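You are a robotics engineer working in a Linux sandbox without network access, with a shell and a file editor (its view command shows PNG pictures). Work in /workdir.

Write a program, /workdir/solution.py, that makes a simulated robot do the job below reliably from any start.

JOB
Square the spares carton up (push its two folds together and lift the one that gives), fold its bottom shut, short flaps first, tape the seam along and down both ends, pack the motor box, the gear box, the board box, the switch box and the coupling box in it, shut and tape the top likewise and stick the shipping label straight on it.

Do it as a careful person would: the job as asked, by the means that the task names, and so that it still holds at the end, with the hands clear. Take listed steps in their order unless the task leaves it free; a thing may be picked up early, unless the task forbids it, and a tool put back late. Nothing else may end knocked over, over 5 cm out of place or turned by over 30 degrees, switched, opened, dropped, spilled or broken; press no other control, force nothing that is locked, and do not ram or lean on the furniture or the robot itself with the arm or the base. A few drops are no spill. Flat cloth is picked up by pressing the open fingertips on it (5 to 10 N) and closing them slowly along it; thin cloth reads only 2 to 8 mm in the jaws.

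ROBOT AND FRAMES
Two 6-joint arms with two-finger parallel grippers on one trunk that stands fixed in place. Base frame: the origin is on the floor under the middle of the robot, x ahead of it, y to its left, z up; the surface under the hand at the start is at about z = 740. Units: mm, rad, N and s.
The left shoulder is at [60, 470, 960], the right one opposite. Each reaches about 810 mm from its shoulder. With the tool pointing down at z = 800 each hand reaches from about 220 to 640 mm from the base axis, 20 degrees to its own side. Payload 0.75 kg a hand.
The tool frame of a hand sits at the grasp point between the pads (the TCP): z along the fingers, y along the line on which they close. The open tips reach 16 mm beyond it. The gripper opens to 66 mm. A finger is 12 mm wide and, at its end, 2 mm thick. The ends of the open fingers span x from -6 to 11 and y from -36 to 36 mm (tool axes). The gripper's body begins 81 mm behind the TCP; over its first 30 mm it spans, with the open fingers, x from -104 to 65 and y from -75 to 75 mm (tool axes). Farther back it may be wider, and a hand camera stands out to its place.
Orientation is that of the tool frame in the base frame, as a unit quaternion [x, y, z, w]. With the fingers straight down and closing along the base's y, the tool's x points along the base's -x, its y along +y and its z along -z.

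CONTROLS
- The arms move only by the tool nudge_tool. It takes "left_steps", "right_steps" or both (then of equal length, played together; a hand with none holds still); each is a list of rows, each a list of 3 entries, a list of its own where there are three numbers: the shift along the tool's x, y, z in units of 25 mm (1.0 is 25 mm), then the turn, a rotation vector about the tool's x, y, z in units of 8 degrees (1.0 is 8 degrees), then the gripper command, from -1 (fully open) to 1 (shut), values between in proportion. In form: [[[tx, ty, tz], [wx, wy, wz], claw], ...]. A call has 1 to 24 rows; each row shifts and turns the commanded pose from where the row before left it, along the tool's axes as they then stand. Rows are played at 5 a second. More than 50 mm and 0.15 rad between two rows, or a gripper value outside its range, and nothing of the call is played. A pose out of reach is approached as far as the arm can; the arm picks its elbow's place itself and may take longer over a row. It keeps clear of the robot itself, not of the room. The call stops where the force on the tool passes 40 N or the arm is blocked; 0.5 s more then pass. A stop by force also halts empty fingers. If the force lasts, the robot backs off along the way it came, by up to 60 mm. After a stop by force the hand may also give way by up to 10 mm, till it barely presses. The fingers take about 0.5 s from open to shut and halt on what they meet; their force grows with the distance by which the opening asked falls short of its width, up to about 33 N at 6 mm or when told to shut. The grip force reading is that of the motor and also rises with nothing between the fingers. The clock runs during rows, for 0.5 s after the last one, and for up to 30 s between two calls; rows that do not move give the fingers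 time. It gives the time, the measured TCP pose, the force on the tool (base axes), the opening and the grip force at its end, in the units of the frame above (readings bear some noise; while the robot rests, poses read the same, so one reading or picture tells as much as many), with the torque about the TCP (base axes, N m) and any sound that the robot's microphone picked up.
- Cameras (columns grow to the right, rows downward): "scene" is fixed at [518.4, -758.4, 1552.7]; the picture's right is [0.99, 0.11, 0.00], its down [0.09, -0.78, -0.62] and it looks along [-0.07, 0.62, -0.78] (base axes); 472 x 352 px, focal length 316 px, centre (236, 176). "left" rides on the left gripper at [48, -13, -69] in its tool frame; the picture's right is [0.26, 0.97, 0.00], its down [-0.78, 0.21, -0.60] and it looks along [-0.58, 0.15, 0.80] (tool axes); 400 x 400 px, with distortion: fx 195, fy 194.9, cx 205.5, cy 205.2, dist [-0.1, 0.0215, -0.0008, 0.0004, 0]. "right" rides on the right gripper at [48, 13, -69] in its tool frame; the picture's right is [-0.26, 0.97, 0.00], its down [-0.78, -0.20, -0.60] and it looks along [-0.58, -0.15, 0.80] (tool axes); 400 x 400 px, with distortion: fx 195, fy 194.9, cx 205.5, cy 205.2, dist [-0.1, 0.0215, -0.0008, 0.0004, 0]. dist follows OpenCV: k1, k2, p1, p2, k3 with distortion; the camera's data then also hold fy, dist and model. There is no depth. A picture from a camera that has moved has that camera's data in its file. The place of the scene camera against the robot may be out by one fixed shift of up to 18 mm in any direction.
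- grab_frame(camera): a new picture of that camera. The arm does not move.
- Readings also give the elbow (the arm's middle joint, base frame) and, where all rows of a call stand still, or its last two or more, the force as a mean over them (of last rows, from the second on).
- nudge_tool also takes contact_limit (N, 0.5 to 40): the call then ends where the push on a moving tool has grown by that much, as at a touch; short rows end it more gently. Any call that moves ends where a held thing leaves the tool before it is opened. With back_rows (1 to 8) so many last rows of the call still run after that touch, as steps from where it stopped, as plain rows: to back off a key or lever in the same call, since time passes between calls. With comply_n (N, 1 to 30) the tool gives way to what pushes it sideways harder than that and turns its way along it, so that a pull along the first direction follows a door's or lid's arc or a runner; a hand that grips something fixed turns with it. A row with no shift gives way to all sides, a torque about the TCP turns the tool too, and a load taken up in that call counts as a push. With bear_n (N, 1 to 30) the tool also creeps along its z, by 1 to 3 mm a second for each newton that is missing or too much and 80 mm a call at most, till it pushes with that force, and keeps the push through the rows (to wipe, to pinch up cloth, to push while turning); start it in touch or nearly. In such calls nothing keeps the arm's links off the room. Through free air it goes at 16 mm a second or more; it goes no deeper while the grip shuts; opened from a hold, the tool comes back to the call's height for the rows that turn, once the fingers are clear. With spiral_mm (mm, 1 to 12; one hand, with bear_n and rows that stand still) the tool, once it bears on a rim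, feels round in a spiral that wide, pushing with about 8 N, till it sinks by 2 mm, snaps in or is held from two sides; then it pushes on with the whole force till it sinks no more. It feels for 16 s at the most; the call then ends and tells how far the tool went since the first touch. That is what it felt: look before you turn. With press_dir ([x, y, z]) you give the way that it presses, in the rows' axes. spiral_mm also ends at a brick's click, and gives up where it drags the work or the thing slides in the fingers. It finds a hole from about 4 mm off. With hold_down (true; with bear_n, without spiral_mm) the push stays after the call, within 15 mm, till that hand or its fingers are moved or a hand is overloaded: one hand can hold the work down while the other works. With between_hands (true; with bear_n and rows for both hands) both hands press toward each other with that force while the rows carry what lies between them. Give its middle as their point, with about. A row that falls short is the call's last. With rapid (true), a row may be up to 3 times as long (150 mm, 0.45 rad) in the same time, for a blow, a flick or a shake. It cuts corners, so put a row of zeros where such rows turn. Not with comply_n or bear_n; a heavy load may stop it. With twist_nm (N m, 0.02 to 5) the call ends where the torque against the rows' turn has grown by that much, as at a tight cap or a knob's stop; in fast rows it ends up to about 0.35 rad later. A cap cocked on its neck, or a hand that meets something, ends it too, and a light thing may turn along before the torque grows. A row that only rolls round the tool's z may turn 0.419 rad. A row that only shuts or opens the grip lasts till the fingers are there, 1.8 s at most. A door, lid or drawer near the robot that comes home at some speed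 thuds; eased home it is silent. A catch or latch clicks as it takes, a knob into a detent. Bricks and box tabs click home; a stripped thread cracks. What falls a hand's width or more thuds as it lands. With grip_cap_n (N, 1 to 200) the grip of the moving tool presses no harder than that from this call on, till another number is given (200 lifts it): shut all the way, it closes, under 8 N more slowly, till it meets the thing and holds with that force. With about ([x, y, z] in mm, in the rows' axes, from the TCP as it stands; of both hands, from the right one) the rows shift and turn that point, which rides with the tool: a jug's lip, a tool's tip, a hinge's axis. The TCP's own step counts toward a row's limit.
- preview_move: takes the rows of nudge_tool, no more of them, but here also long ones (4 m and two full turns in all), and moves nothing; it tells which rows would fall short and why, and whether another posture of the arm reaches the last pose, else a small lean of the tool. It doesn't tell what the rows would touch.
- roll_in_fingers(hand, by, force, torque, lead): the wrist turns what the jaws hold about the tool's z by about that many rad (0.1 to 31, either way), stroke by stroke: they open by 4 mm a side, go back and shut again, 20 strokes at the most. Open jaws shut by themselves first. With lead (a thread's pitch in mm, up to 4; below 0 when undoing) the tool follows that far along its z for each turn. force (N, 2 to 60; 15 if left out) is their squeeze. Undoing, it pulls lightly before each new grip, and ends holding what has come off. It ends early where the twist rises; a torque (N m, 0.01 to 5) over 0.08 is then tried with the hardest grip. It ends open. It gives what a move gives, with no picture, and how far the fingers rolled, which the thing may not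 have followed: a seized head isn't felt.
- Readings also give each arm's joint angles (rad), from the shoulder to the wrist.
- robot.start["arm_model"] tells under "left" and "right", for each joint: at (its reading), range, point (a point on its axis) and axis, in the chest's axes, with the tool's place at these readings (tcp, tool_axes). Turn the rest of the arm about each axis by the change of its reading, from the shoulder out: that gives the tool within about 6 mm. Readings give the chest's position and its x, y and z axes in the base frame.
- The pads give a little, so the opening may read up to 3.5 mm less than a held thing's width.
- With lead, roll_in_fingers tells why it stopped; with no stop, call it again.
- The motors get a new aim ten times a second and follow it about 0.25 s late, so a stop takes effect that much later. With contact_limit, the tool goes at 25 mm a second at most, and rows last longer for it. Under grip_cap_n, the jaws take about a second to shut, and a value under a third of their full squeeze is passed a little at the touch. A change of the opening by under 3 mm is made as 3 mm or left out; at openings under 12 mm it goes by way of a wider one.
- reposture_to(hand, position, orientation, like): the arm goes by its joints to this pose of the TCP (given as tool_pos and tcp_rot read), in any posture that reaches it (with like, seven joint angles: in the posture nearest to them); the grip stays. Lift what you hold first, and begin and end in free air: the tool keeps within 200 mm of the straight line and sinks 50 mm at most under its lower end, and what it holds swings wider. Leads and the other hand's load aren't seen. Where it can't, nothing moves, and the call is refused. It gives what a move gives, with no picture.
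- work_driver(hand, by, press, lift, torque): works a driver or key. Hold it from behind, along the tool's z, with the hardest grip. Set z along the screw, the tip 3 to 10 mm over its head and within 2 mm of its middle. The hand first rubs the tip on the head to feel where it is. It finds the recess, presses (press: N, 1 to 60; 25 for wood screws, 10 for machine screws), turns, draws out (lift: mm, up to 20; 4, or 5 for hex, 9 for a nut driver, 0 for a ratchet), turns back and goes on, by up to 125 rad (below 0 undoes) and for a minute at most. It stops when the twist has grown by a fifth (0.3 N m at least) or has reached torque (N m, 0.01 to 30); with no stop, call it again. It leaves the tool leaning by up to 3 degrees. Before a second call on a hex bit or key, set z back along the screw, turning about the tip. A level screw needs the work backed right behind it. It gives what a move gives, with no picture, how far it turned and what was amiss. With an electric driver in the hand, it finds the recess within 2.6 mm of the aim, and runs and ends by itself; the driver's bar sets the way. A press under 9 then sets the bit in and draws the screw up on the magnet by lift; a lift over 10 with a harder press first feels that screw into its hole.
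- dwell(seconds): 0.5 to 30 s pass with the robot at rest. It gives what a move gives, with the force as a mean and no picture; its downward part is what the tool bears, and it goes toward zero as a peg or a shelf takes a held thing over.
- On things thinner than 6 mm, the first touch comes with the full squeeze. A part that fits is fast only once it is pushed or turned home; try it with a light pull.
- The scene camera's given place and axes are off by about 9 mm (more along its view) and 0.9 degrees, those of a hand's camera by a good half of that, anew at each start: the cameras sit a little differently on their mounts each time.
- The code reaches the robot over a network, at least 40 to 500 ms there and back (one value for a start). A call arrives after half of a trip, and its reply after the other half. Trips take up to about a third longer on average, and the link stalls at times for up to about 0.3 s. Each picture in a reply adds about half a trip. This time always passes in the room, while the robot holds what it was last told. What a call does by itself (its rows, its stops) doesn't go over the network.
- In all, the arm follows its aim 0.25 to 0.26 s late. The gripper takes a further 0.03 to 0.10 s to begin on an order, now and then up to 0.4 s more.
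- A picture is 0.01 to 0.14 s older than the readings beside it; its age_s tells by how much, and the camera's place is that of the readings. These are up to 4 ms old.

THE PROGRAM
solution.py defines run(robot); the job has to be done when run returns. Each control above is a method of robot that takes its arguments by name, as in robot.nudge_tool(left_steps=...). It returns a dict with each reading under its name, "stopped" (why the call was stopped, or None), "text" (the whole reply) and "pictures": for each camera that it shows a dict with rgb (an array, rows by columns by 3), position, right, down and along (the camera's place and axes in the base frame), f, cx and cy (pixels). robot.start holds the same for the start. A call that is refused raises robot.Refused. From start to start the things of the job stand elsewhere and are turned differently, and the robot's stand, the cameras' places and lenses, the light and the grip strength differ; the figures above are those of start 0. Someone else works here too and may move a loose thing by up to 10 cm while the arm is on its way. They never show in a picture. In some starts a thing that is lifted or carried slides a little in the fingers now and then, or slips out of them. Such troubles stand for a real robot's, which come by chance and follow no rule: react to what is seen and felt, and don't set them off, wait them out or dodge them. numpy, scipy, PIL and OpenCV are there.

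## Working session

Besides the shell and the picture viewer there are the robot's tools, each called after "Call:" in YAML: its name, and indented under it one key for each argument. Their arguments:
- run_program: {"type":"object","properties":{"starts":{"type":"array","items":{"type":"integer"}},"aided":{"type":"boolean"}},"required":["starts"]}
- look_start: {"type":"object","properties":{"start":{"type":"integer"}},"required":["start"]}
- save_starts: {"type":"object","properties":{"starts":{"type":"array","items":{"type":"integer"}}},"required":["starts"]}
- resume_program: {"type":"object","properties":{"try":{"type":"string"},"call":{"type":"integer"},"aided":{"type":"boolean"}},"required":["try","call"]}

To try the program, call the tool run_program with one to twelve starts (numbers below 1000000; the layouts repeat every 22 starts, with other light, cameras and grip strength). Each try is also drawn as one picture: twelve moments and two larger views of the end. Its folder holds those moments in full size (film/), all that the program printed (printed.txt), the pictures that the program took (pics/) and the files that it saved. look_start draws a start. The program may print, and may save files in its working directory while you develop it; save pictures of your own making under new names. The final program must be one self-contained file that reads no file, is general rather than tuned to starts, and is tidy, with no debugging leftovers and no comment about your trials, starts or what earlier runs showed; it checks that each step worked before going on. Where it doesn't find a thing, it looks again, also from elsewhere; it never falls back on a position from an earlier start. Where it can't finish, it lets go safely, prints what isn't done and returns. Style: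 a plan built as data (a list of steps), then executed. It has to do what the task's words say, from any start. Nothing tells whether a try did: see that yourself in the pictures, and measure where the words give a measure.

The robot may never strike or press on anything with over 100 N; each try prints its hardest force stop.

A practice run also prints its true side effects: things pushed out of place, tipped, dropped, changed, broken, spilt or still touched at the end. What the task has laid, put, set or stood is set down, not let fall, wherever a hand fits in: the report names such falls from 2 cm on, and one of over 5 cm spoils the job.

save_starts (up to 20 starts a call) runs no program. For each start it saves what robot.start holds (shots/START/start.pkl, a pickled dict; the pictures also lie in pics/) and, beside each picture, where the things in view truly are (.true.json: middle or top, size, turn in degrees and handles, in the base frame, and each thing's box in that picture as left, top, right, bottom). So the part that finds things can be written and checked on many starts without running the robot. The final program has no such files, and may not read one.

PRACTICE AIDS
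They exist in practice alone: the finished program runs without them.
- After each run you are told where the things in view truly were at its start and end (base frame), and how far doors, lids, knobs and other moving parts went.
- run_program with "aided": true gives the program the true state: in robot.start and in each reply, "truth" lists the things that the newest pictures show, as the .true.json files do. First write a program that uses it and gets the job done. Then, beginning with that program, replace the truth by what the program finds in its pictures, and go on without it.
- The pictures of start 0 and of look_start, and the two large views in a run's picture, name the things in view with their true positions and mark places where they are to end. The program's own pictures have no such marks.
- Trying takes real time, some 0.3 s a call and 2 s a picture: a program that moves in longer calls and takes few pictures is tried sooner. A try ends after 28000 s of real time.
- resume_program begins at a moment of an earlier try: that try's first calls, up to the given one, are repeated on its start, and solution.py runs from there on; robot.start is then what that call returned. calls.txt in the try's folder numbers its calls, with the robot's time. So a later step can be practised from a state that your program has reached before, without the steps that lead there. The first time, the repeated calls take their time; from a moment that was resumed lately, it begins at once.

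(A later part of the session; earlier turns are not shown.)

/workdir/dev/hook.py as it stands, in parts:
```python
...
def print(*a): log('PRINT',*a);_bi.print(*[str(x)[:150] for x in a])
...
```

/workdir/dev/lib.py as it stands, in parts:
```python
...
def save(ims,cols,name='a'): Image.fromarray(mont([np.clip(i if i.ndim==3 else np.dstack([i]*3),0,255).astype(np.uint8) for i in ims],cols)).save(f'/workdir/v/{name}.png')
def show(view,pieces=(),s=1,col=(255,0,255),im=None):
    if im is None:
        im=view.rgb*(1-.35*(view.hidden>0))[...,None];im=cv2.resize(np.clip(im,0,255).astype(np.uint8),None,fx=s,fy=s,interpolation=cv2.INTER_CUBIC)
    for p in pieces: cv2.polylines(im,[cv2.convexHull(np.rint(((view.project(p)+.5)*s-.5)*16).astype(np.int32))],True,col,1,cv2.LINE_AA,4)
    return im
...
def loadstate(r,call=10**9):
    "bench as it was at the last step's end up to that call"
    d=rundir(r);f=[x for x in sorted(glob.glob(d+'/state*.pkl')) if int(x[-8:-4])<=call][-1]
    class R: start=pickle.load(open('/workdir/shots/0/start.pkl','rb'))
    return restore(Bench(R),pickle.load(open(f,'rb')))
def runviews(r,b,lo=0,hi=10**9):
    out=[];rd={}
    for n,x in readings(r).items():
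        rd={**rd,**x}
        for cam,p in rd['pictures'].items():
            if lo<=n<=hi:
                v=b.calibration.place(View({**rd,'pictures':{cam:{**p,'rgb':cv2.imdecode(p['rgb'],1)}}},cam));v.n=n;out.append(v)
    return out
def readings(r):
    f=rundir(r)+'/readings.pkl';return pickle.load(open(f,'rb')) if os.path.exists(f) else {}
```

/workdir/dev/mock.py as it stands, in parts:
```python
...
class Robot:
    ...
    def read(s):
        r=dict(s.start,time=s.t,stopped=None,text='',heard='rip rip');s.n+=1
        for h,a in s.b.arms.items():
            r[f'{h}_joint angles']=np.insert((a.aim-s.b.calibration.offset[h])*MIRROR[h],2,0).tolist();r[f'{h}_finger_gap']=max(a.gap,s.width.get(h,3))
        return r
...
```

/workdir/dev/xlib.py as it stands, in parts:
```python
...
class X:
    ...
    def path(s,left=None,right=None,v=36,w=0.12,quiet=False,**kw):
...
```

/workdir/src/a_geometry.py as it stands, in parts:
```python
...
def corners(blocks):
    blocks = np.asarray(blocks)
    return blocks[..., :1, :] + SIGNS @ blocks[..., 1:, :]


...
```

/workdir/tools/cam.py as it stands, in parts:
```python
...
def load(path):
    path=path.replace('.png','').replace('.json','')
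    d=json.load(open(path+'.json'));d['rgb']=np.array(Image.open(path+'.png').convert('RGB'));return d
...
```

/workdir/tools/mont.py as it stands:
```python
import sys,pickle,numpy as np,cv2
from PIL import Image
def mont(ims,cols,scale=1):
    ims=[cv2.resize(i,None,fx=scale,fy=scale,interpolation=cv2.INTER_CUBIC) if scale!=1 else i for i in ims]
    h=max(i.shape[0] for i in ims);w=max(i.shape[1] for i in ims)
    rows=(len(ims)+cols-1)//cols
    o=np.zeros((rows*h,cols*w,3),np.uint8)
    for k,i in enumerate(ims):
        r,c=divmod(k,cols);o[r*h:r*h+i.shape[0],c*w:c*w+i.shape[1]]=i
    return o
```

View /workdir/v/a.png

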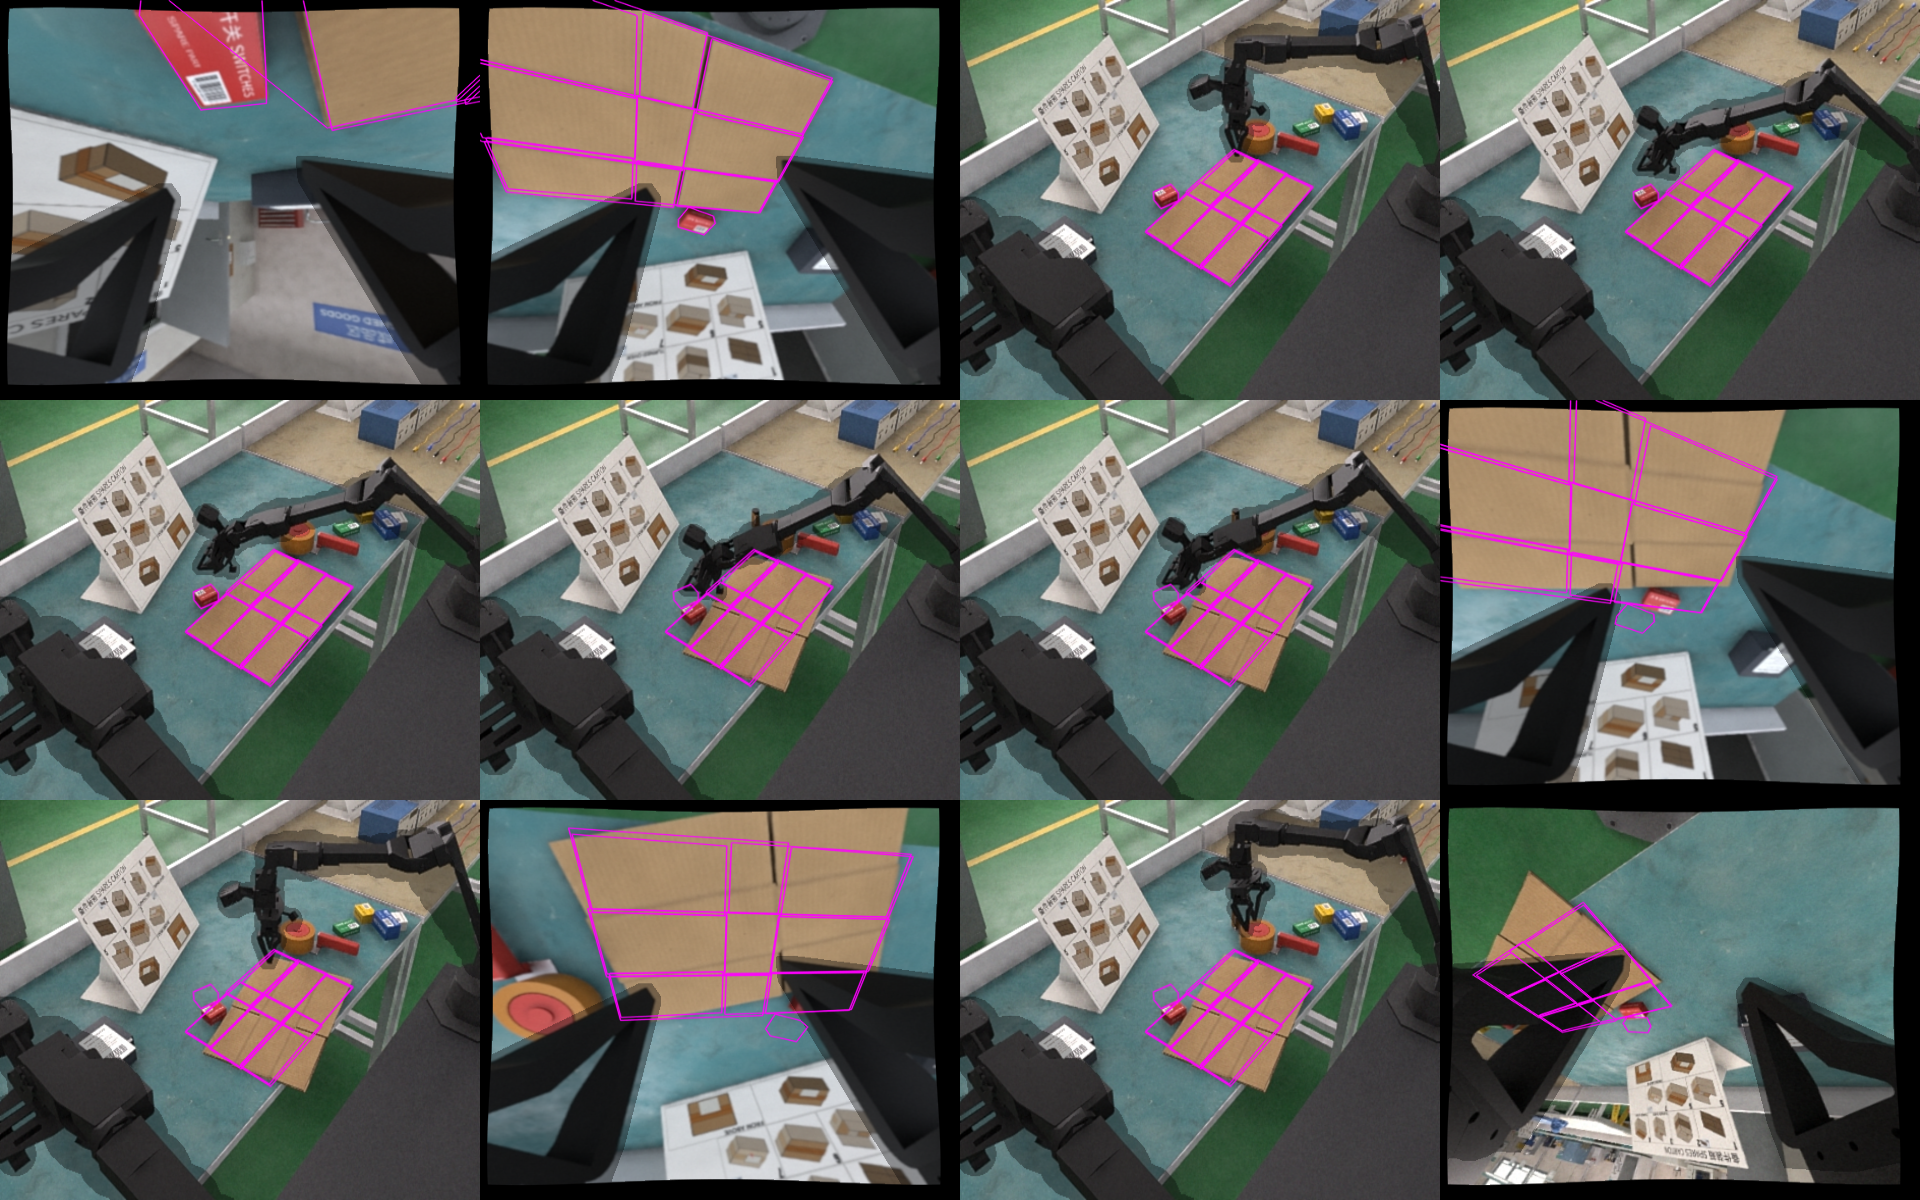

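```bash
cd /workdir; cat src/j_erect.py | sed -n 1,234p; cat src/d_calibration.py src/h_prepare.py; cat runs/114_start61/printed.txt | cut -c1-200; cat runs/114_start61/log.txt | cut -c1-200
```

```text
# ------------------------------------------------ steps: squaring the carton

def lying_place(carton):
    return vec(*carton.wall('front')[0][:2], carton.yaw)


def see_lying(bench, free_hands=HANDS, doubt=(8, 8, 3, 8), opening=None):
    """Find the lying carton anew; gives by how much it is off where it was thought to be."""
    before = lying_place(bench.carton)
    bench.see_carton(lambda v: Carton.lying(*v[:3], max(v[3], FLAT_OPENING)),
                     (*before, opening or bench.carton.opening), doubt, free_hands)
    return norm((lying_place(bench.carton) - before) * (1, 1, 4))


def squaring_ways(carton, gauge=26.0, roll=20.0):
    """Each hand's waypoints to close in on the two folds, squeeze them and raise the right one.

    A flat carton gives only if it is pushed right at its creases. The fingertips meet them by
    sliding on the table: the left hand is rolled onto a corner of its tip, and the right one
    stands on its rear finger, so that the opening gauge sets the height of the front one.
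    """
    left, yaw, first = carton.axes[:, 0], carton.yaw, carton.opening
    origin = vec(*lying_place(carton)[:2], TABLE)
    lean, gap, below = (20, gauge, 0) if first < 9 else (-4, SHUT, 8)

    def stop(clear, above, force, dip=50):
        axes = axes_zy(heading(yaw + 180, dip), left) @ yawed(roll)
        point = origin + left * (LENGTH / 2 + BOARD + clear) + UP * above
        return point - axes @ vec(3, 0, TIP), axes, SHUT, -left * force - UP * min(force, 3)

    def lift(opening, clear, above, force):
        axes = axes_zy(heading(yaw, 90 - lean * (1 - opening / 200)), left)
        radius = WIDTH - 5 * ramp(opening, 14, 35) * (not below)
        point = origin - left * (LENGTH / 2 + radius * cos(opening) + clear)
        point = point + UP * (BOARD + radius * sin(opening) - below + above)
        return (point - axes @ vec(0, gap / 2 + 2, TIP), axes, gap,
                left * force - UP * 4 * ramp(opening, 70, 90))

    openings = [first, max(first, 8)] + [max(first, a) for a in (12, 25, 35, 50, 60, 70, 80, 94)]
    forces = np.interp(openings, (14, 25, 35, 50, 70), (18, 14, 8, 3.5, 1.3))
    forces[:2] = np.minimum(forces[:2], 6)
    sunk = -4 * (not below)
    return {'left': [stop(14, 70, 0), stop(14, 12, 0), stop(11, -1, 0), stop(2, -1, 0.5)]
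            + [stop(0, -1, force / 2, 50 - a / 20) for a, force in zip(openings, forces)]
            + [stop(40, 2, 0, 45), stop(64, 100, 0, 45)],
            'right': [lift(first, 14, 70, 0), lift(first, 14, 12, 0), lift(first, 12, sunk, 0),
                      lift(first, 2, sunk, 0)]
            + [lift(a, 0, sunk * (a == first), force) for a, force in zip(openings, forces)]}


def tipping(lying, standing, clearance):
    """The tube on its way from lying to standing."""
    stages = []
    for centre, axes in [(lying.centre, lying.axes)] + blend((lying.centre, lying.axes),
                                                             (standing.centre, standing.axes), 6):
        tube = Carton(centre, axes)
        tube.centre = centre + UP * (TABLE + clearance - corners(tube.blocks())[..., 2].min())
        stages.append(tube)
    return stages[:-1] + [replace(standing, centre=standing.centre + UP * 12), standing]


def back_flap_grip(carton, gap=SHUT):
    return carton.pinch('back', carton.upper[3], 78, 52, gap, 73)


def standing_way(bench, lying):
    """The left hand's waypoints to pinch the squared tube's top flap and stand it on the site."""
    obstacles = bench.loose(['carton']) + [PLATFORM]
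    standing = Carton.standing(*bench.site)
    for clearance in (25, 55, 90):
        stages = tipping(lying, standing, clearance)
        room = min(room_between(tube.opened(opening).blocks(), obstacles)
                   for tube in stages[1:-1] for opening in (90, 60))
        if room > 15:
            break
    grip = back_flap_grip(lying, OPEN)
    return [drawn_back(grip, 70, OPEN), grip] + [back_flap_grip(tube) for tube in stages], room


def erecting_ease(bench, carton, floor):
    """The margin by which the lying carton can be squared and stood up; floor cuts it short."""
    blocks = carton.blocks()
    on_table = cell_value(bench.depth, corners(blocks[:4]).reshape(-1, 3)).min() + 10
    ease = min(on_table, room_between(blocks, bench.loose(['carton']) + [PLATFORM]))
    for hand, way in squaring_ways(carton).items():
        if ease > floor:
            ease = min(ease, bench.ease(hand, way, (), ('arm', 'carton', 'table')))
    if ease > floor:
        way, room = standing_way(bench, Carton.lying(*lying_place(carton), 90))
        ease = min(ease, room, bench.ease('left', way, (), ('arm', 'carton')))
    return ease


def push_track(start, side, offset, slant, length):
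    """The flat carton's places, and the fingertip's points, in a push on one of its four edges."""
    half = vec(LENGTH / 2 + WIDTH / 2 + BOARD, LONG_CREASE + FLAP, 0)
    contact = yawed(90 * side) @ vec(1, offset, 0) * half
    force = heading(90 * side + 180 + slant)
    rate = np.degrees(cross(contact, force)[2] / 150 ** 2)
    yaw = start[2]
    middle, track = vec(*start[:2], TABLE + 3) - heading(yaw) * WIDTH / 2, []
    for _ in range(length // 10 + 1):
        place = vec(*(middle + heading(yaw) * WIDTH / 2)[:2], yaw)
        track.append((place, middle + yawed(yaw) @ contact, heading(yaw + 90 * side)))
        middle, yaw = middle + yawed(yaw + rate * 5) @ force * 10, yaw + rate * 10
    return track


def pushing_way(track, roll, lean):
    """The fingertip's waypoints along a track; leaning over the carton it reaches farther."""
    way = []
    for _, point, outward in track:
        axes = axes_zy(heading(bearing(outward), 90 - lean), outward * roll)
        way.append((point + outward * (5 + lean / 12) - axes[:, 2] * TIP, axes, SHUT, -outward))
    before, after = shifted(way[0][:3], track[0][2] * 12), shifted(way[-1][:3], track[-1][2] * 10)
    return [shifted(before, UP * 70), before] + way + [after, shifted(after, UP * 70)]


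def squaring_place(bench):
    """The nearest place where both hands can work on the flat carton."""
    places = np.array(list(itertools.product(range(340, 521, 20), range(-300, -99, 20),
                                             range(80, 126, 9))), float)
    distances = np.linalg.norm((places - lying_place(bench.carton)) * (1, 1, 3), axis=1)
    for margin, place in itertools.product((12, 6, 3), places[np.argsort(distances)]):
        if erecting_ease(bench, Carton.lying(*place, FLAT_OPENING), margin) > margin:
            return place
    raise Failed('no place to square the carton')


def plan_push(bench, goal, shortest):
    """The hand, its waypoints and the carton's new place for the push that ends nearest to goal."""
    start, obstacles = lying_place(bench.carton), bench.loose(['carton'])
    least = min(room_between(bench.carton.blocks(), obstacles), 12) - 4
    tracks = [push_track(start, *push, 180) for push in itertools.product(
        range(4), np.linspace(-0.8, 0.8, 9), (0, -14, 14, -28, 28))]
    tracks = [track[:end] for track in tracks for end in range(shortest // 10 + 1, len(track) + 1)]
    for track in sorted(tracks, key=lambda track: norm((track[-1][0] - goal) * (1, 1, 3)))[:400]:
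        for lean, hand, roll in itertools.product((0, 24), HANDS[::-1], (1, -1)):
            way = pushing_way(track, roll, lean)
            if (bench.ease(hand, way, ['table'], ('arm', 'carton'), UPRIGHT) > 4
                    and all(room_between(Carton.lying(*place, FLAT_OPENING).blocks(), obstacles)
                            > least for place, _, _ in track[::-3])):
                return hand, way, track[-1][0]
    raise Failed('no way to push the flat carton')


def slide_carton(bench):
    """Push the flat carton to where both hands can work on it."""
    for shortest in (10, 10, 20, 20, 40, 60, 20):
        if erecting_ease(bench, bench.carton, 2) > 2:
            return
        hand, way, place = plan_push(bench, squaring_place(bench), shortest)
        bench.make_way(hand, way)
        bench.enter(hand, way, UPRIGHT)
        if see_lying(bench, ()) < 8:
            bench.move(hand, way[1:], 16)
            bench.put_carton(Carton.lying(*place, FLAT_OPENING))
            see_lying(bench, doubt=(14, 14, 6, 2))
    raise Failed('the flat carton does not slide to where it can be squared')


def square_carton(bench):
    """Push the two folds together and lift the right one till the walls stand square."""
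    slide_carton(bench)
    gauge, bench.gauges = bench.gauges[0], np.roll(bench.gauges, -1)
    for hand, way in squaring_ways(bench.carton, gauge).items():
        bench.make_way(hand, way)
        bench.enter(hand, way)
    if see_lying(bench, ()) > 25:
        raise Failed('the carton has been moved')
    ways = squaring_ways(bench.carton, gauge)
    left = bench.carton.axes[:, 0]

    def go(stages, stride):
        bench.together({hand: way[stages] for hand, way in ways.items()}, stride)

    go(np.s_[1:2], 15)
    go(np.s_[2:7], 4)
    if bench.lag('right') @ left > 28:
        raise Failed('the finger slid off the fold')
    go(np.s_[7:9], 7)
    if bench.lag('right') @ left < -9:
        go(np.s_[5:0:-1], 10)
        raise Failed('the fold did not give')
    go(np.s_[9:14], 8)
    bench.put_carton(Carton.lying(*lying_place(bench.carton), 95))
    bench.move('left', ways['left'][14:15], 10)
    bench.move('left', ways['left'][15:], 25)
    if see_lying(bench, (), (10, 10, 6, 2)) > 45 or abs(bench.carton.opening - 95) > 10:
        raise Failed('the carton is not square')


def pinch_flap(bench, hand, grip):
    bench.move(hand, [grip], 15)
    bench.grip(hand, SHUT)
    if not 1 < bench.gap(hand) < 6.5:
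        raise Failed('the fingers did not get the flap')


def stand_carton(bench):
    """Take the squared tube by a flap and stand it on the site, its bottom flaps up."""
    way, left = standing_way(bench, bench.carton)[0], bench.carton.axes[:, 0]
    bench.enter('left', way)
    pinch_flap(bench, 'left', way[1])
    bench.shift('right', UP * 20 - left * 35)
    bench.shift('right', UP * 40 - left * 50)
    bench.rest('right')
    bench.move('left', way[2:-1], 20, 0.08)
    bench.move('left', [pushing(way[-1], -UP * 2)], 6)
    if bench.gap('left') < 1:
        raise Slipped('the carton is gone from the fingers')
    bench.put_carton(Carton.standing(*bench.site).opened(58))
    let_go(bench, 'left', OPEN, 90)


def erect_carton(bench):
    """A tube that an earlier try has let go has sagged again, or has landed on its end."""
    before = bench.carton
    try:
        if before.axes[2, 2] < 0.5:
            see_lying(bench, doubt=(8, 8, 3, 14), opening=min(before.opening, 30))
    except Failed:
        bench.put_carton(Carton.standing(*bench.site).opened(50))
        try:
            see_standing(bench, doubt=(25, 25, 10))
        except Failed:
            bench.put_carton(before)
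            raise
    if bench.carton.axes[2, 2] > 0.5:
        return
    square_carton(bench)
    stand_carton(bench)


# ------------------------------------------------------------- calibration

JOINT_DOUBT = np.radians([1.2, 0.6, 0.6, 3.5, 2.0, 2.0])
MOUNT_DOUBT = vec(4, 4, 10, 0.008, 0.008, 0.008)
SCENE_DOUBT = vec(12, 12, 25, 0.014, 0.014, 0.014)
FLAT_OPENING = 2.0


def fingers(gap):
    """Each finger's tapered end as eight corners in the tool frame."""
    s = FINGER_SHAPE
    ends = ((TIP, s[0:2], s[2:4]), (-48, s[4:6], s[6:8]))
    return [np.array([(x, side * (gap / 2 + y), z) for z, xs, ys in ends for x in xs for y in ys])
            for side in (-1, 1)]


def nudged(pose, change):
    """A pose shifted and turned in its own axes by six numbers."""
    return compose(pose, (change[:3], spin(change[3:])))


def flat_carton(values):
    return corners(Carton.lying(*values, FLAT_OPENING).blocks())


def find_camera(sight, pieces, spread, reaches):
    """The camera's pose from the outline of a thing whose place is taken as known."""
    start = sight.view.pose

    def shape(change):
        shift, axes = compose(start, invert(nudged(start, change)))
        return [shift + piece @ axes.T for piece in pieces]

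    match = fit(shape, np.zeros(6), spread, [sight], reaches)
    return nudged(start, match.values), match


def pose_gauge(pose, match, slop):
    """Function that gives a pose's weighted distance from a measured one."""
    scatter = np.linalg.inv(match.information + np.diag(vec(1, 1, 1, 1e5, 1e5, 1e5) / 1e6))
    weights = np.linalg.cholesky(np.linalg.inv(scatter + np.diag(slop ** 2))).T
    back = invert(pose)

    def gauge(other):
        shift, axes = compose(back, other)
        return weights @ np.r_[shift, cv2.Rodrigues(axes)[0][:, 0]]
    return gauge


class Calibration:
    """The errors of the joint readings and of the cameras' places."""

    def __init__(self, start):
        told = {name: View(start, name).pose for name in start['pictures']}
        self.told = {hand: compose(invert(forward(hand, joints(start, hand))), told[hand])
                     for hand in HANDS}
        self.told['scene'] = told['scene']
        self.adopt(np.zeros(30))

    def adopt(self, z):
        self.z = z
        self.offset = {hand: z[6 * i:6 * i + 6] * JOINT_DOUBT for i, hand in enumerate(HANDS)}
        self.mount = {hand: nudged(self.told[hand], z[12 + 6 * i:18 + 6 * i] * MOUNT_DOUBT)
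                      for i, hand in enumerate(HANDS)}
        self.scene = nudged(self.told['scene'], z[24:30] * SCENE_DOUBT)

    def camera(self, view):
        """The true pose of the camera that took a view."""
        if view.camera == 'scene':
            return self.scene
        hand = view.camera
        return compose(forward(hand, view.joints[hand] + self.offset[hand]), self.mount[hand])

    def place(self, view):
        """Give a view its camera's pose, and hide the arms in it."""
        view.pose, view.hidden, view.colours = self.camera(view), view.border.copy(), {}
        doubt = 1 if self.z.any() else 3
        for hand in HANDS:
            q, gap = view.joints[hand] + self.offset[hand], view.gaps[hand]
            if hand == view.camera:
                position, axes = forward(hand, q)
                pieces = [np.vstack([finger, finger[4:] - UP * 14]) for finger in fingers(gap)]
                view.hide_pieces([position + piece @ axes.T for piece in pieces], 5 * doubt)
            else:
                view.hide_balls(arm_balls(hand, q, hand_balls(hand, gap)), 2 + 5 * doubt)
        return view

    def finger_gauge(self, hand, views):
        """The hand camera's mount, from the fingers: they alone are colourless in every view."""
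        chroma = np.max([np.linalg.norm(np.diff(view.rgb), axis=2) for view in views], axis=0)
        merged = copy.copy(views[0])
        merged.rgb = np.dstack([np.minimum(chroma, 90), 0 * chroma, 0 * chroma])
        merged.pose, merged.hidden = self.told[hand], merged.border
        beyond = ramp(chroma, 14, 28)
        pose, match = find_camera(Sight(merged, 1 - beyond, beyond), fingers(merged.gaps[hand]),
                                  MOUNT_DOUBT, (28, 14, 7, 4, 2))
        if not match.good(0.3, 60):
            raise Failed(f'the {hand} camera does not see its fingers')
        return pose_gauge(pose, match, vec(0.3, 0.3, 0.3, 0.004, 0.004, 0.004))

    def solve(self, views, flat):
        """Fit all errors to views of the flat carton; gives the carton's x, y and yaw."""
        mounts = {hand: self.finger_gauge(hand, [view for view in views if view.camera == hand])
                  for hand in HANDS}
        for reaches in ((36, 18, 9, 4, 3), (10, 5, 3, 2), (4, 2)):
            gauges = []
            for view in views:
                view.pose = self.camera(view)
                pose, match = find_camera(Sight.of(view, 'card'), flat_carton(flat),
                                          vec(25, 25, 25, 0.08, 0.08, 0.08), reaches)
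                slop = vec(1, 1, 1, 0.002, 0.002, 0.002) * (0.1 if view.camera == 'scene' else 1)
                if match.good(0.4, 40):
                    gauges.append((view, pose_gauge(pose, match, slop)))
            assumed = vec(*flat[:2], 0), yawed(flat[2])

            def errors(z):
                self.adopt(z[:30])
                x, y, yaw = flat + z[30:]
                back = compose(assumed, invert((vec(x, y, 0), yawed(yaw))))
                seen = [gauge(compose(back, self.camera(view))) for view, gauge in gauges]
                seen += [mounts[hand](self.mount[hand]) for hand in HANDS]
                return np.concatenate([e / (1 + e @ e / 30) ** 0.25 for e in seen]
                                      + [z[:30], z[30:] / 30])

            z = least_squares(errors, np.r_[self.z, 0, 0, 0], method='lm', xtol=1e-3, ftol=1e-4).x
            self.adopt(z[:30])
            flat = flat + z[30:]
        used = [view.camera for view, _ in gauges]
        if min(used.count(hand) for hand in HANDS) < 3 or 'scene' not in used:
            raise Failed('too few clear views of the flat carton')
        return flat


# ------------------------------------------------------ steps: preparation

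def varied_postures(bench, hand, target, count):
    """Postures that all show the target to the hand's camera, yet differ in every joint."""
    toward, choices = bearing(SHOULDER[hand] - target), []
    for attempt in range(3000):
        if len(choices) > 80:
            break
        yaw, dip, distance, roll = bench.random.uniform((-75, 35, 290, -2.2),
                                                        (75, 80, 480 + attempt / 10, 2.2))
        point = looking(hand, target + heading(toward + yaw, -dip) * distance, target, roll)
        path, slack = bench.path_through(hand, [point], [bench.random.random() < 0.4])
        if slack > 30 and bench.room(hand, path, OPEN).min() > 35:
            choices.append(path[0])
    if not choices:
        raise Failed(f'the {hand} camera cannot get near the carton')
    chosen = [bench.arms[hand].aim]
    for _ in range(count):
        def merit(q):
            differences = np.abs(np.array(chosen) - q) * vec(2, 1, 1, 1, 1.5, 0.8)
            novelty = np.linalg.norm(differences[1:], axis=1).min(initial=1.8)
            return novelty - 0.5 * np.abs(q - chosen[-1]).max()
        chosen.append(max(choices, key=merit))
    return chosen[1:]


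def calibrate(bench):
    """Learn the errors of the joints and cameras from several views of the flat carton."""
    for hand in HANDS:
        bench.rest(hand)
    try:
        flat = find_flat_carton([bench.look('scene')])
    except Failed:
        flat = find_flat_carton([bench.peek(vec(450, -330, TABLE), 350), bench.look('scene')])
        bench.rest('right')
    bench.put_carton(Carton.lying(*flat, FLAT_OPENING))
    views = []
    for hand in HANDS:
        for q in varied_postures(bench, hand, bench.carton.centre, 5):
            bench.travel(hand, q, OPEN)
            views.append(bench.look(hand))
        bench.rest(hand)
    views.append(bench.look('scene'))
    if norm((find_flat_carton(views[-1:]) - flat) * (1, 1, 3)) > 8:
        raise Failed('the carton was moved meanwhile')
    calibration = copy.copy(bench.calibration)
    flat = calibration.solve(views, flat)
    for hand, arm in bench.arms.items():
        arm.aim = arm.aim + calibration.offset[hand] - bench.calibration.offset[hand]
    bench.calibration = calibration
    bench.put_carton(Carton.lying(*flat, FLAT_OPENING))


def survey(bench):
    """Find the table's edges, the tape gun, the label and the boxes."""
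    y, views = bench.carton.centre[1], [bench.look('scene')]
    targets = {'right': [(450, y - 560), (520, y - 250), (520, y + 120)],
               'left': [(560, y + 250), (480, 170)]}
    for spread in (0, 90):
        for hand, places in targets.items():
            for place in places:
                target = vec(*(place + bench.random.uniform(-spread, spread, 2)), TABLE)
                views.append(bench.peek(target, hand=hand))
            bench.rest(hand)
        missing = take_stock(bench, views)
        if not missing:
            del bench.things['unseen']
            return
    raise Failed('not found: ' + ', '.join(missing))


def take_stock(bench, views):
    """Enter what the views show into the bench; gives the names of what they do not show."""
    for name in ('gun', 'feeder', *BOXES):
        bench.things.pop(name, None)
    bare = top_view(views, 'table', 0)
    bench.depth = table_depth(bare)
    bench.things['leaflet'] = find_leaflet(views, bare, bench.depth)
    gun = find_gun(views, bench.depth > 0)
    if gun is not None:
        bench.put_gun(gun)
        bench.gun_home = gun
    label = find_label(views, (bench.depth > 10) & ~cells_near(bench.loose(), 0))
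    if label is not None:
        bench.put_label(label)
    for name, (_, size) in BOXES.items():
        bench.see_box(name, views, 0, [size])
    clutter = smooth(top_view(views, 'clutter', 0), 30) > 0.5
    bench.clear = (bench.depth > 0) & (~clutter | cells_near(bench.loose(), 45))
    return [name for name in ('gun', 'feeder', *BOXES) if name not in bench.things]
trouble in "calibrate the arms and cameras": too few clear views of the flat carton
trouble in "calibrate the arms and cameras": too few clear views of the flat carton
trouble in "calibrate the arms and cameras": too few clear views of the flat carton
not done: calibrate the arms and cameras; find the things on the table; clear the boxes off the work place; choose a site for the open tube; square the carton a
START 61
== calibrate the arms and cameras () call 0 t0
PRINT trouble in "calibrate the arms and cameras": too few clear views of the flat carton
PRINT trouble in "calibrate the arms and cameras": too few clear views of the flat carton
PRINT trouble in "calibrate the arms and cameras": too few clear views of the flat carton
   cpu 8 site None
MARK 84
    snap 85:  [452, -307, 742] y-72.0 t0; backW 178; leftW 2; rightW 2
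PRINT not done: calibrate the arms and cameras; find the things on the table; clear the boxes off the work place; choose a site for the open tube; square the carton and stand it up; spread the long fl
```

```bash
cd /workdir; cat src/c_vision.py; cat > /tmp/t6.py <<'E'
exec(open('/workdir/dev/lib.py').read())
R=readings('114_start61')
import pickle
class Rb: start=pickle.load(open('/workdir/shots/61/start.pkl','rb')) if os.path.exists('/workdir/shots/61/start.pkl') else None
print(Rb.start is not None, list(R)[:3])
b=loadstate('114_start61')
vs=runviews('114_start61',b,0,32)
print([(v.n,v.camera) for v in vs])
ims=[cv2.resize(show(v,list(corners(b.things['carton']))),(400,400)) for v in vs]
save(ims[:15],5)
E
python /tmp/t6.py
```

```text
# ------------------------------------------------------------------ vision

class View:
    """A picture freed of lens distortion, with its camera's pose and its colour measures."""

    def __init__(self, reply, camera, shrink=1):
        picture, self.camera = reply['pictures'][camera], camera
        self.joints = {hand: joints(reply, hand) for hand in HANDS}
        self.gaps = {hand: reply[f'{hand}_finger_gap'] for hand in HANDS}
        rgb = picture['rgb'].astype(np.float32)
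        self.focal, self.middle = picture['f'], vec(picture['cx'], picture['cy']) - 0.5
        self.hidden = np.zeros(rgb.shape[:2], np.uint8)
        if picture.get('dist') is not None:
            lens = np.array([[self.focal, 0, self.middle[0]], [0, picture['fy'], self.middle[1]],
                             [0, 0, 1]])
            half = 240 // shrink
            self.focal, self.middle = self.focal / shrink, vec(half, half)
            ideal = np.array([[self.focal, 0, half], [0, self.focal, half], [0, 0, 1.0]])
            maps = cv2.initUndistortRectifyMap(lens, vec(*picture['dist']), None, ideal,
                                               (2 * half, 2 * half), cv2.CV_32FC1)
            rgb = cv2.remap(cv2.blur(rgb, (2 * shrink - 1,) * 2), *maps, cv2.INTER_LINEAR)
            self.hidden = cv2.remap(self.hidden, *maps, cv2.INTER_LINEAR, borderValue=255)
        axes = np.column_stack([picture['right'], picture['down'], picture['along']])
        self.pose = vec(*picture['position']), Rotation.from_matrix(axes).as_matrix()
        self.rgb, self.border, self.colours = rgb, self.hidden.copy(), {}
        red, green, blue = np.moveaxis(cv2.GaussianBlur(rgb, (0, 0), 0.6) + 6, 2, 0)
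        self.red, self.blue, self.light = np.log(red / green), np.log(blue / green), green

    def project(self, points):
        local = (points - self.pose[0]) @ self.pose[1]
        pixels = self.middle + self.focal * local[..., :2] / np.maximum(local[..., 2:], 1)
        return np.clip(pixels, -5000, 5000)

    def sample(self, image, pixels, outside=0.0):
        return map_coordinates(image, [pixels[..., 1], pixels[..., 0]], float, 1, cval=outside)

    def stencil(self, pieces):
        """The window that convex pieces, given by their corners, show in, and their mask in it."""
        pixels = self.project(np.vstack(pieces))
        size = self.hidden.shape[::-1]
        low = np.clip(pixels.min(0), 0, np.subtract(size, 1)).astype(int)
        high = np.clip(pixels.max(0) + 2, low + 1, size).astype(int)
        mask = np.zeros((high - low)[::-1], np.uint8)
        pixels, first = np.rint((pixels - low) * 16).astype(np.int32), 0
        for piece in pieces:
            cv2.fillConvexPoly(mask, cv2.convexHull(pixels[first:first + len(piece)]), 1, shift=4)
            first += len(piece)
        return np.s_[low[1]:high[1], low[0]:high[0]], mask

    def draw(self, pieces):
        picture = np.zeros_like(self.hidden)
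        window, mask = self.stencil(pieces)
        picture[window] = mask
        return picture

    def hide_balls(self, balls, margin):
        eye, (right, _, along) = self.pose[0], self.pose[1].T
        circle, rims = np.array([heading(a) for a in range(0, 360, 20)]), []
        for offset, radius in zip(balls[:, :3] - eye, balls[:, 3] + margin):
            if offset @ along > radius:
                apparent = radius / np.sqrt(1 - radius ** 2 / (offset @ offset))
                rims.append(eye + offset + apparent * circle @ axes_zx(offset, right).T)
        if rims:
            self.hide_pieces(rims, 1)

    def hide_pieces(self, pieces, margin):
        self.hidden |= 255 * cv2.dilate(self.draw(pieces), np.ones((2 * margin + 1,) * 2))

    def without(self, blocks):
        """A copy of the view in which the blocks are hidden, and so what lies behind them."""
        other = copy.copy(self)
        other.hidden = self.hidden.copy()
        other.hide_pieces(list(corners(blocks)), 0)
        return other

    def colour(self, name):
        """How much each pixel has the named colour, from 0 to 1."""
        if name not in self.colours:
            self.colours[name] = self.measure(name)
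        return self.colours[name]

    def measure(self, name):
        red, blue = self.red, self.blue
        if name == 'brown':
            return ramp(red - blue, 0.14, 0.3) * ramp(red, -0.02, 0.08) * ramp(blue, -0.04, -0.14)
        if name == 'card':
            return self.colour('brown') * ramp(red - blue, 1.0, 0.85)
        if name == 'tape':
            return ramp(red - blue, 0.75, 0.9) * ramp(red, 0.2, 0.3) * ramp(blue, -0.3, -0.4)
        if name == 'yellow':
            return ramp(blue, -0.15, -0.3) * ramp(red, -0.12, -0.04) * ramp(red + blue / 3, 0.07, 0)
        if name == 'red':
            return ramp(red, 0.16, 0.32) * ramp(red + 2 * blue, -0.05, 0.1)
        teal = (red < -0.18) & (np.abs(blue - 0.02) < 0.14) & (self.hidden == 0)
        tint, level = (np.median(blue[teal]), np.median(self.light[teal])) if teal.any() else (0, 150)
        if name == 'table':
            return ramp(red, -0.08, -0.17) * ramp(np.abs(blue - tint), 0.15, 0.08)
        if name == 'clutter':
            return 1 - self.colour('table')
        if name == 'blue':
            return ramp(blue - tint, 0.08, 0.17) * ramp(blue - red, 0.2, 0.35)
        if name == 'green':
            return ramp(blue - tint, -0.07, -0.15) * ramp(red, -0.1, -0.2)
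        if name == 'dark':
            return ramp(self.light / level, 0.75, 0.55) * ramp(np.hypot(red, blue), 0.35, 0.25)
        plain = ramp(np.hypot(red, blue), 0.22, 0.12)
        if name == 'pale':
            return plain * ramp(self.light / level, 0.4, 0.55)
        return plain * ramp(self.light / level, 0.85, 1.1)


@dataclass
class Sight:
    """A view with the evidence, pixel by pixel, for a thing and for its surroundings."""
    view: View
    inside: np.ndarray
    outside: np.ndarray

    @classmethod
    def of(cls, view, colour):
        inside = view.colour(colour)
        return cls(view, inside, 1 - inside)

    def __post_init__(self):
        self.evidence = ((self.inside - self.outside) * (self.view.hidden == 0)).astype(np.float32)

    def cover(self, pieces):
        """Pixels of the thing that the pieces cover, less those of its surroundings."""
        window, mask = self.view.stencil(pieces)
        return float((self.evidence[window] * mask).sum())

    def outline(self, pieces):
        """Points on the silhouette, as weights of the pieces' corners, and their normals."""
        view, first, weights, normals = self.view, 0, [], []
        pixels = view.project(np.vstack(pieces))
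        for piece in pieces:
            flat = pixels[first:first + len(piece)].astype(np.float32)
            hull = cv2.convexHull(flat, returnPoints=False)[:, 0] + first
            first += len(piece)
            for i, j in zip(hull, np.roll(hull, -1)):
                edge = pixels[j] - pixels[i]
                count = int(min(norm(edge) / 3 + 0.5, 150))
                if count:
                    rows = np.zeros((count, len(pixels)))
                    rows[:, j] = (np.arange(count) + 0.5) / count
                    rows[:, i] = 1 - rows[:, j]
                    weights.append(rows)
                    normals.append(np.tile(unit([edge[1], -edge[0]]), (count, 1)))
        if not weights:
            return np.zeros((0, len(pixels))), np.zeros((0, 2))
        weights, normals = np.vstack(weights), np.vstack(normals)
        points = weights @ pixels
        free = view.sample(view.draw(pieces), points + 2 * normals, 1) < 0.1
        for step in (-3, 3):
            free &= view.sample(view.hidden, points + step * normals, 1) == 0
        return weights[free], normals[free]

    def trace(self, pieces, reach):
        """Outline points with the picture's edge within reach pixels, and the count of all."""
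        view = self.view
        weights, normals = self.outline(pieces)
        points = weights @ view.project(np.vstack(pieces))
        steps = np.arange(-reach - 3, reach + 3.1, 0.5)
        lines = points[:, None] + steps[:, None] * normals[:, None]
        seen = view.sample(view.hidden, lines, 1) == 0
        inside, outside = (uniform_filter1d(view.sample(image, lines) * seen, 5)
                           for image in (self.inside, self.outside))
        merit = np.minimum(inside[:, 2:-10], outside[:, 10:-2])
        merit = np.minimum(merit, 0.8) + 0.2 * (inside[:, 4:-8] + outside[:, 8:-4])
        best = (merit - 0.3 * np.abs(steps[6:-6]) / reach).argmax(1)
        found = merit[np.arange(len(best)), best] > 0.7
        points = (points + steps[6 + best][:, None] * normals)[found]
        weights, normals, total = weights[found], normals[found], len(found)
        lines = points[:, None] + np.arange(-3, 3.1, 0.5)[:, None] * normals[:, None]
        colours = np.stack([view.sample(view.rgb[..., c], lines) for c in range(3)], -1)
        colours -= 0.85 * colours.mean(-1, keepdims=True)
        inner, outer = colours[:, :2].mean(1), colours[:, -2:].mean(1)
        contrast = (inner - outer) / (((inner - outer) ** 2).sum(1, keepdims=True) + 1)
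        share = np.einsum('nsc,nc->ns', colours[:, 2:-2] - outer[:, None], contrast)
        offsets = np.clip(share, 0, 1).sum(1) * 0.5 - 2.25
        return weights, normals, (points * normals).sum(1) + offsets, total


@dataclass
class Match:
    """Fitted values, with their information matrix and the outline points that agree."""
    values: np.ndarray
    information: np.ndarray
    agreeing: int
    total: int

    def good(self, share, count):
        return self.agreeing >= max(count, share * self.total)


def search(shape, guess, spread, sights, rounds=12, crowd=48):
    """Values near guess at which shape(values) covers most of the thing and least else."""
    random = np.random.default_rng(0)
    mean, scatter = np.zeros(len(guess)), np.eye(len(guess))
    for _ in range(rounds):
        tries = random.multivariate_normal(mean, scatter, crowd)
        shapes = [shape(guess + z * spread) for z in tries]
        merit = [sum(sight.cover(pieces) for sight in sights) - 2 * z @ z
                 for pieces, z in zip(shapes, tries)]
        best = tries[np.argsort(merit)[-crowd // 6:]]
        scatter = 0.3 * scatter + 0.7 * (best - mean).T @ (best - mean) / len(best)
        mean = best.mean(0)
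    return guess + mean * spread


def fit(shape, guess, spread, sights, reaches=(8, 4, 3, 2)):
    """Move the silhouette of shape(values) onto the edges in the pictures."""
    guess, spread = vec(*guess), vec(*spread)
    z = np.zeros(len(guess))
    for reach in reaches:
        traces = [sight.trace(shape(guess + z * spread), reach) for sight in sights]

        def errors(at):
            points = np.vstack(shape(guess + at * spread))
            return np.concatenate([(weights @ sight.view.project(points) * normals).sum(1) - aims
                                   for sight, (weights, normals, aims, _) in zip(sights, traces)])

        for scale in (reach, reach / 2, reach / 4, reach / 5):
            error = errors(z)
            slope = np.column_stack([(errors(z + dz) - error) * 1e3
                                     for dz in np.eye(len(z)) / 1e3])
            trusted = slope.T / (1 + (error / scale) ** 2)
            z = z - np.linalg.solve(trusted @ slope + np.eye(len(z)), trusted @ error + z)
    return Match(guess + z * spread, trusted @ slope / np.outer(spread, spread),
                 int((np.abs(errors(z)) < 1.2).sum()), sum(trace[3] for trace in traces))


def locate(shape, guess, spread, sights):
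    rough = search(shape, vec(*guess), vec(*spread), sights)
    return fit(shape, rough, spread, sights)


def locate_in_any(shape, guess, spread, sights, share, count):
    """Values that fit all the sights or, where these disagree, one of them; else None."""
    for some in [sights] + [[sight] for sight in sights]:
        match = locate(shape, guess, spread, some)
        if match.good(share + 0.1 * (some is not sights), count):
            return match.values
    return None
True [1, 2, 3]
[(5, 'scene'), (7, 'left'), (9, 'left'), (11, 'left'), (13, 'left'), (17, 'left'), (22, 'right'), (24, 'right'), (26, 'right'), (28, 'right'), (30, 'right'), (32, 'scene')]
```

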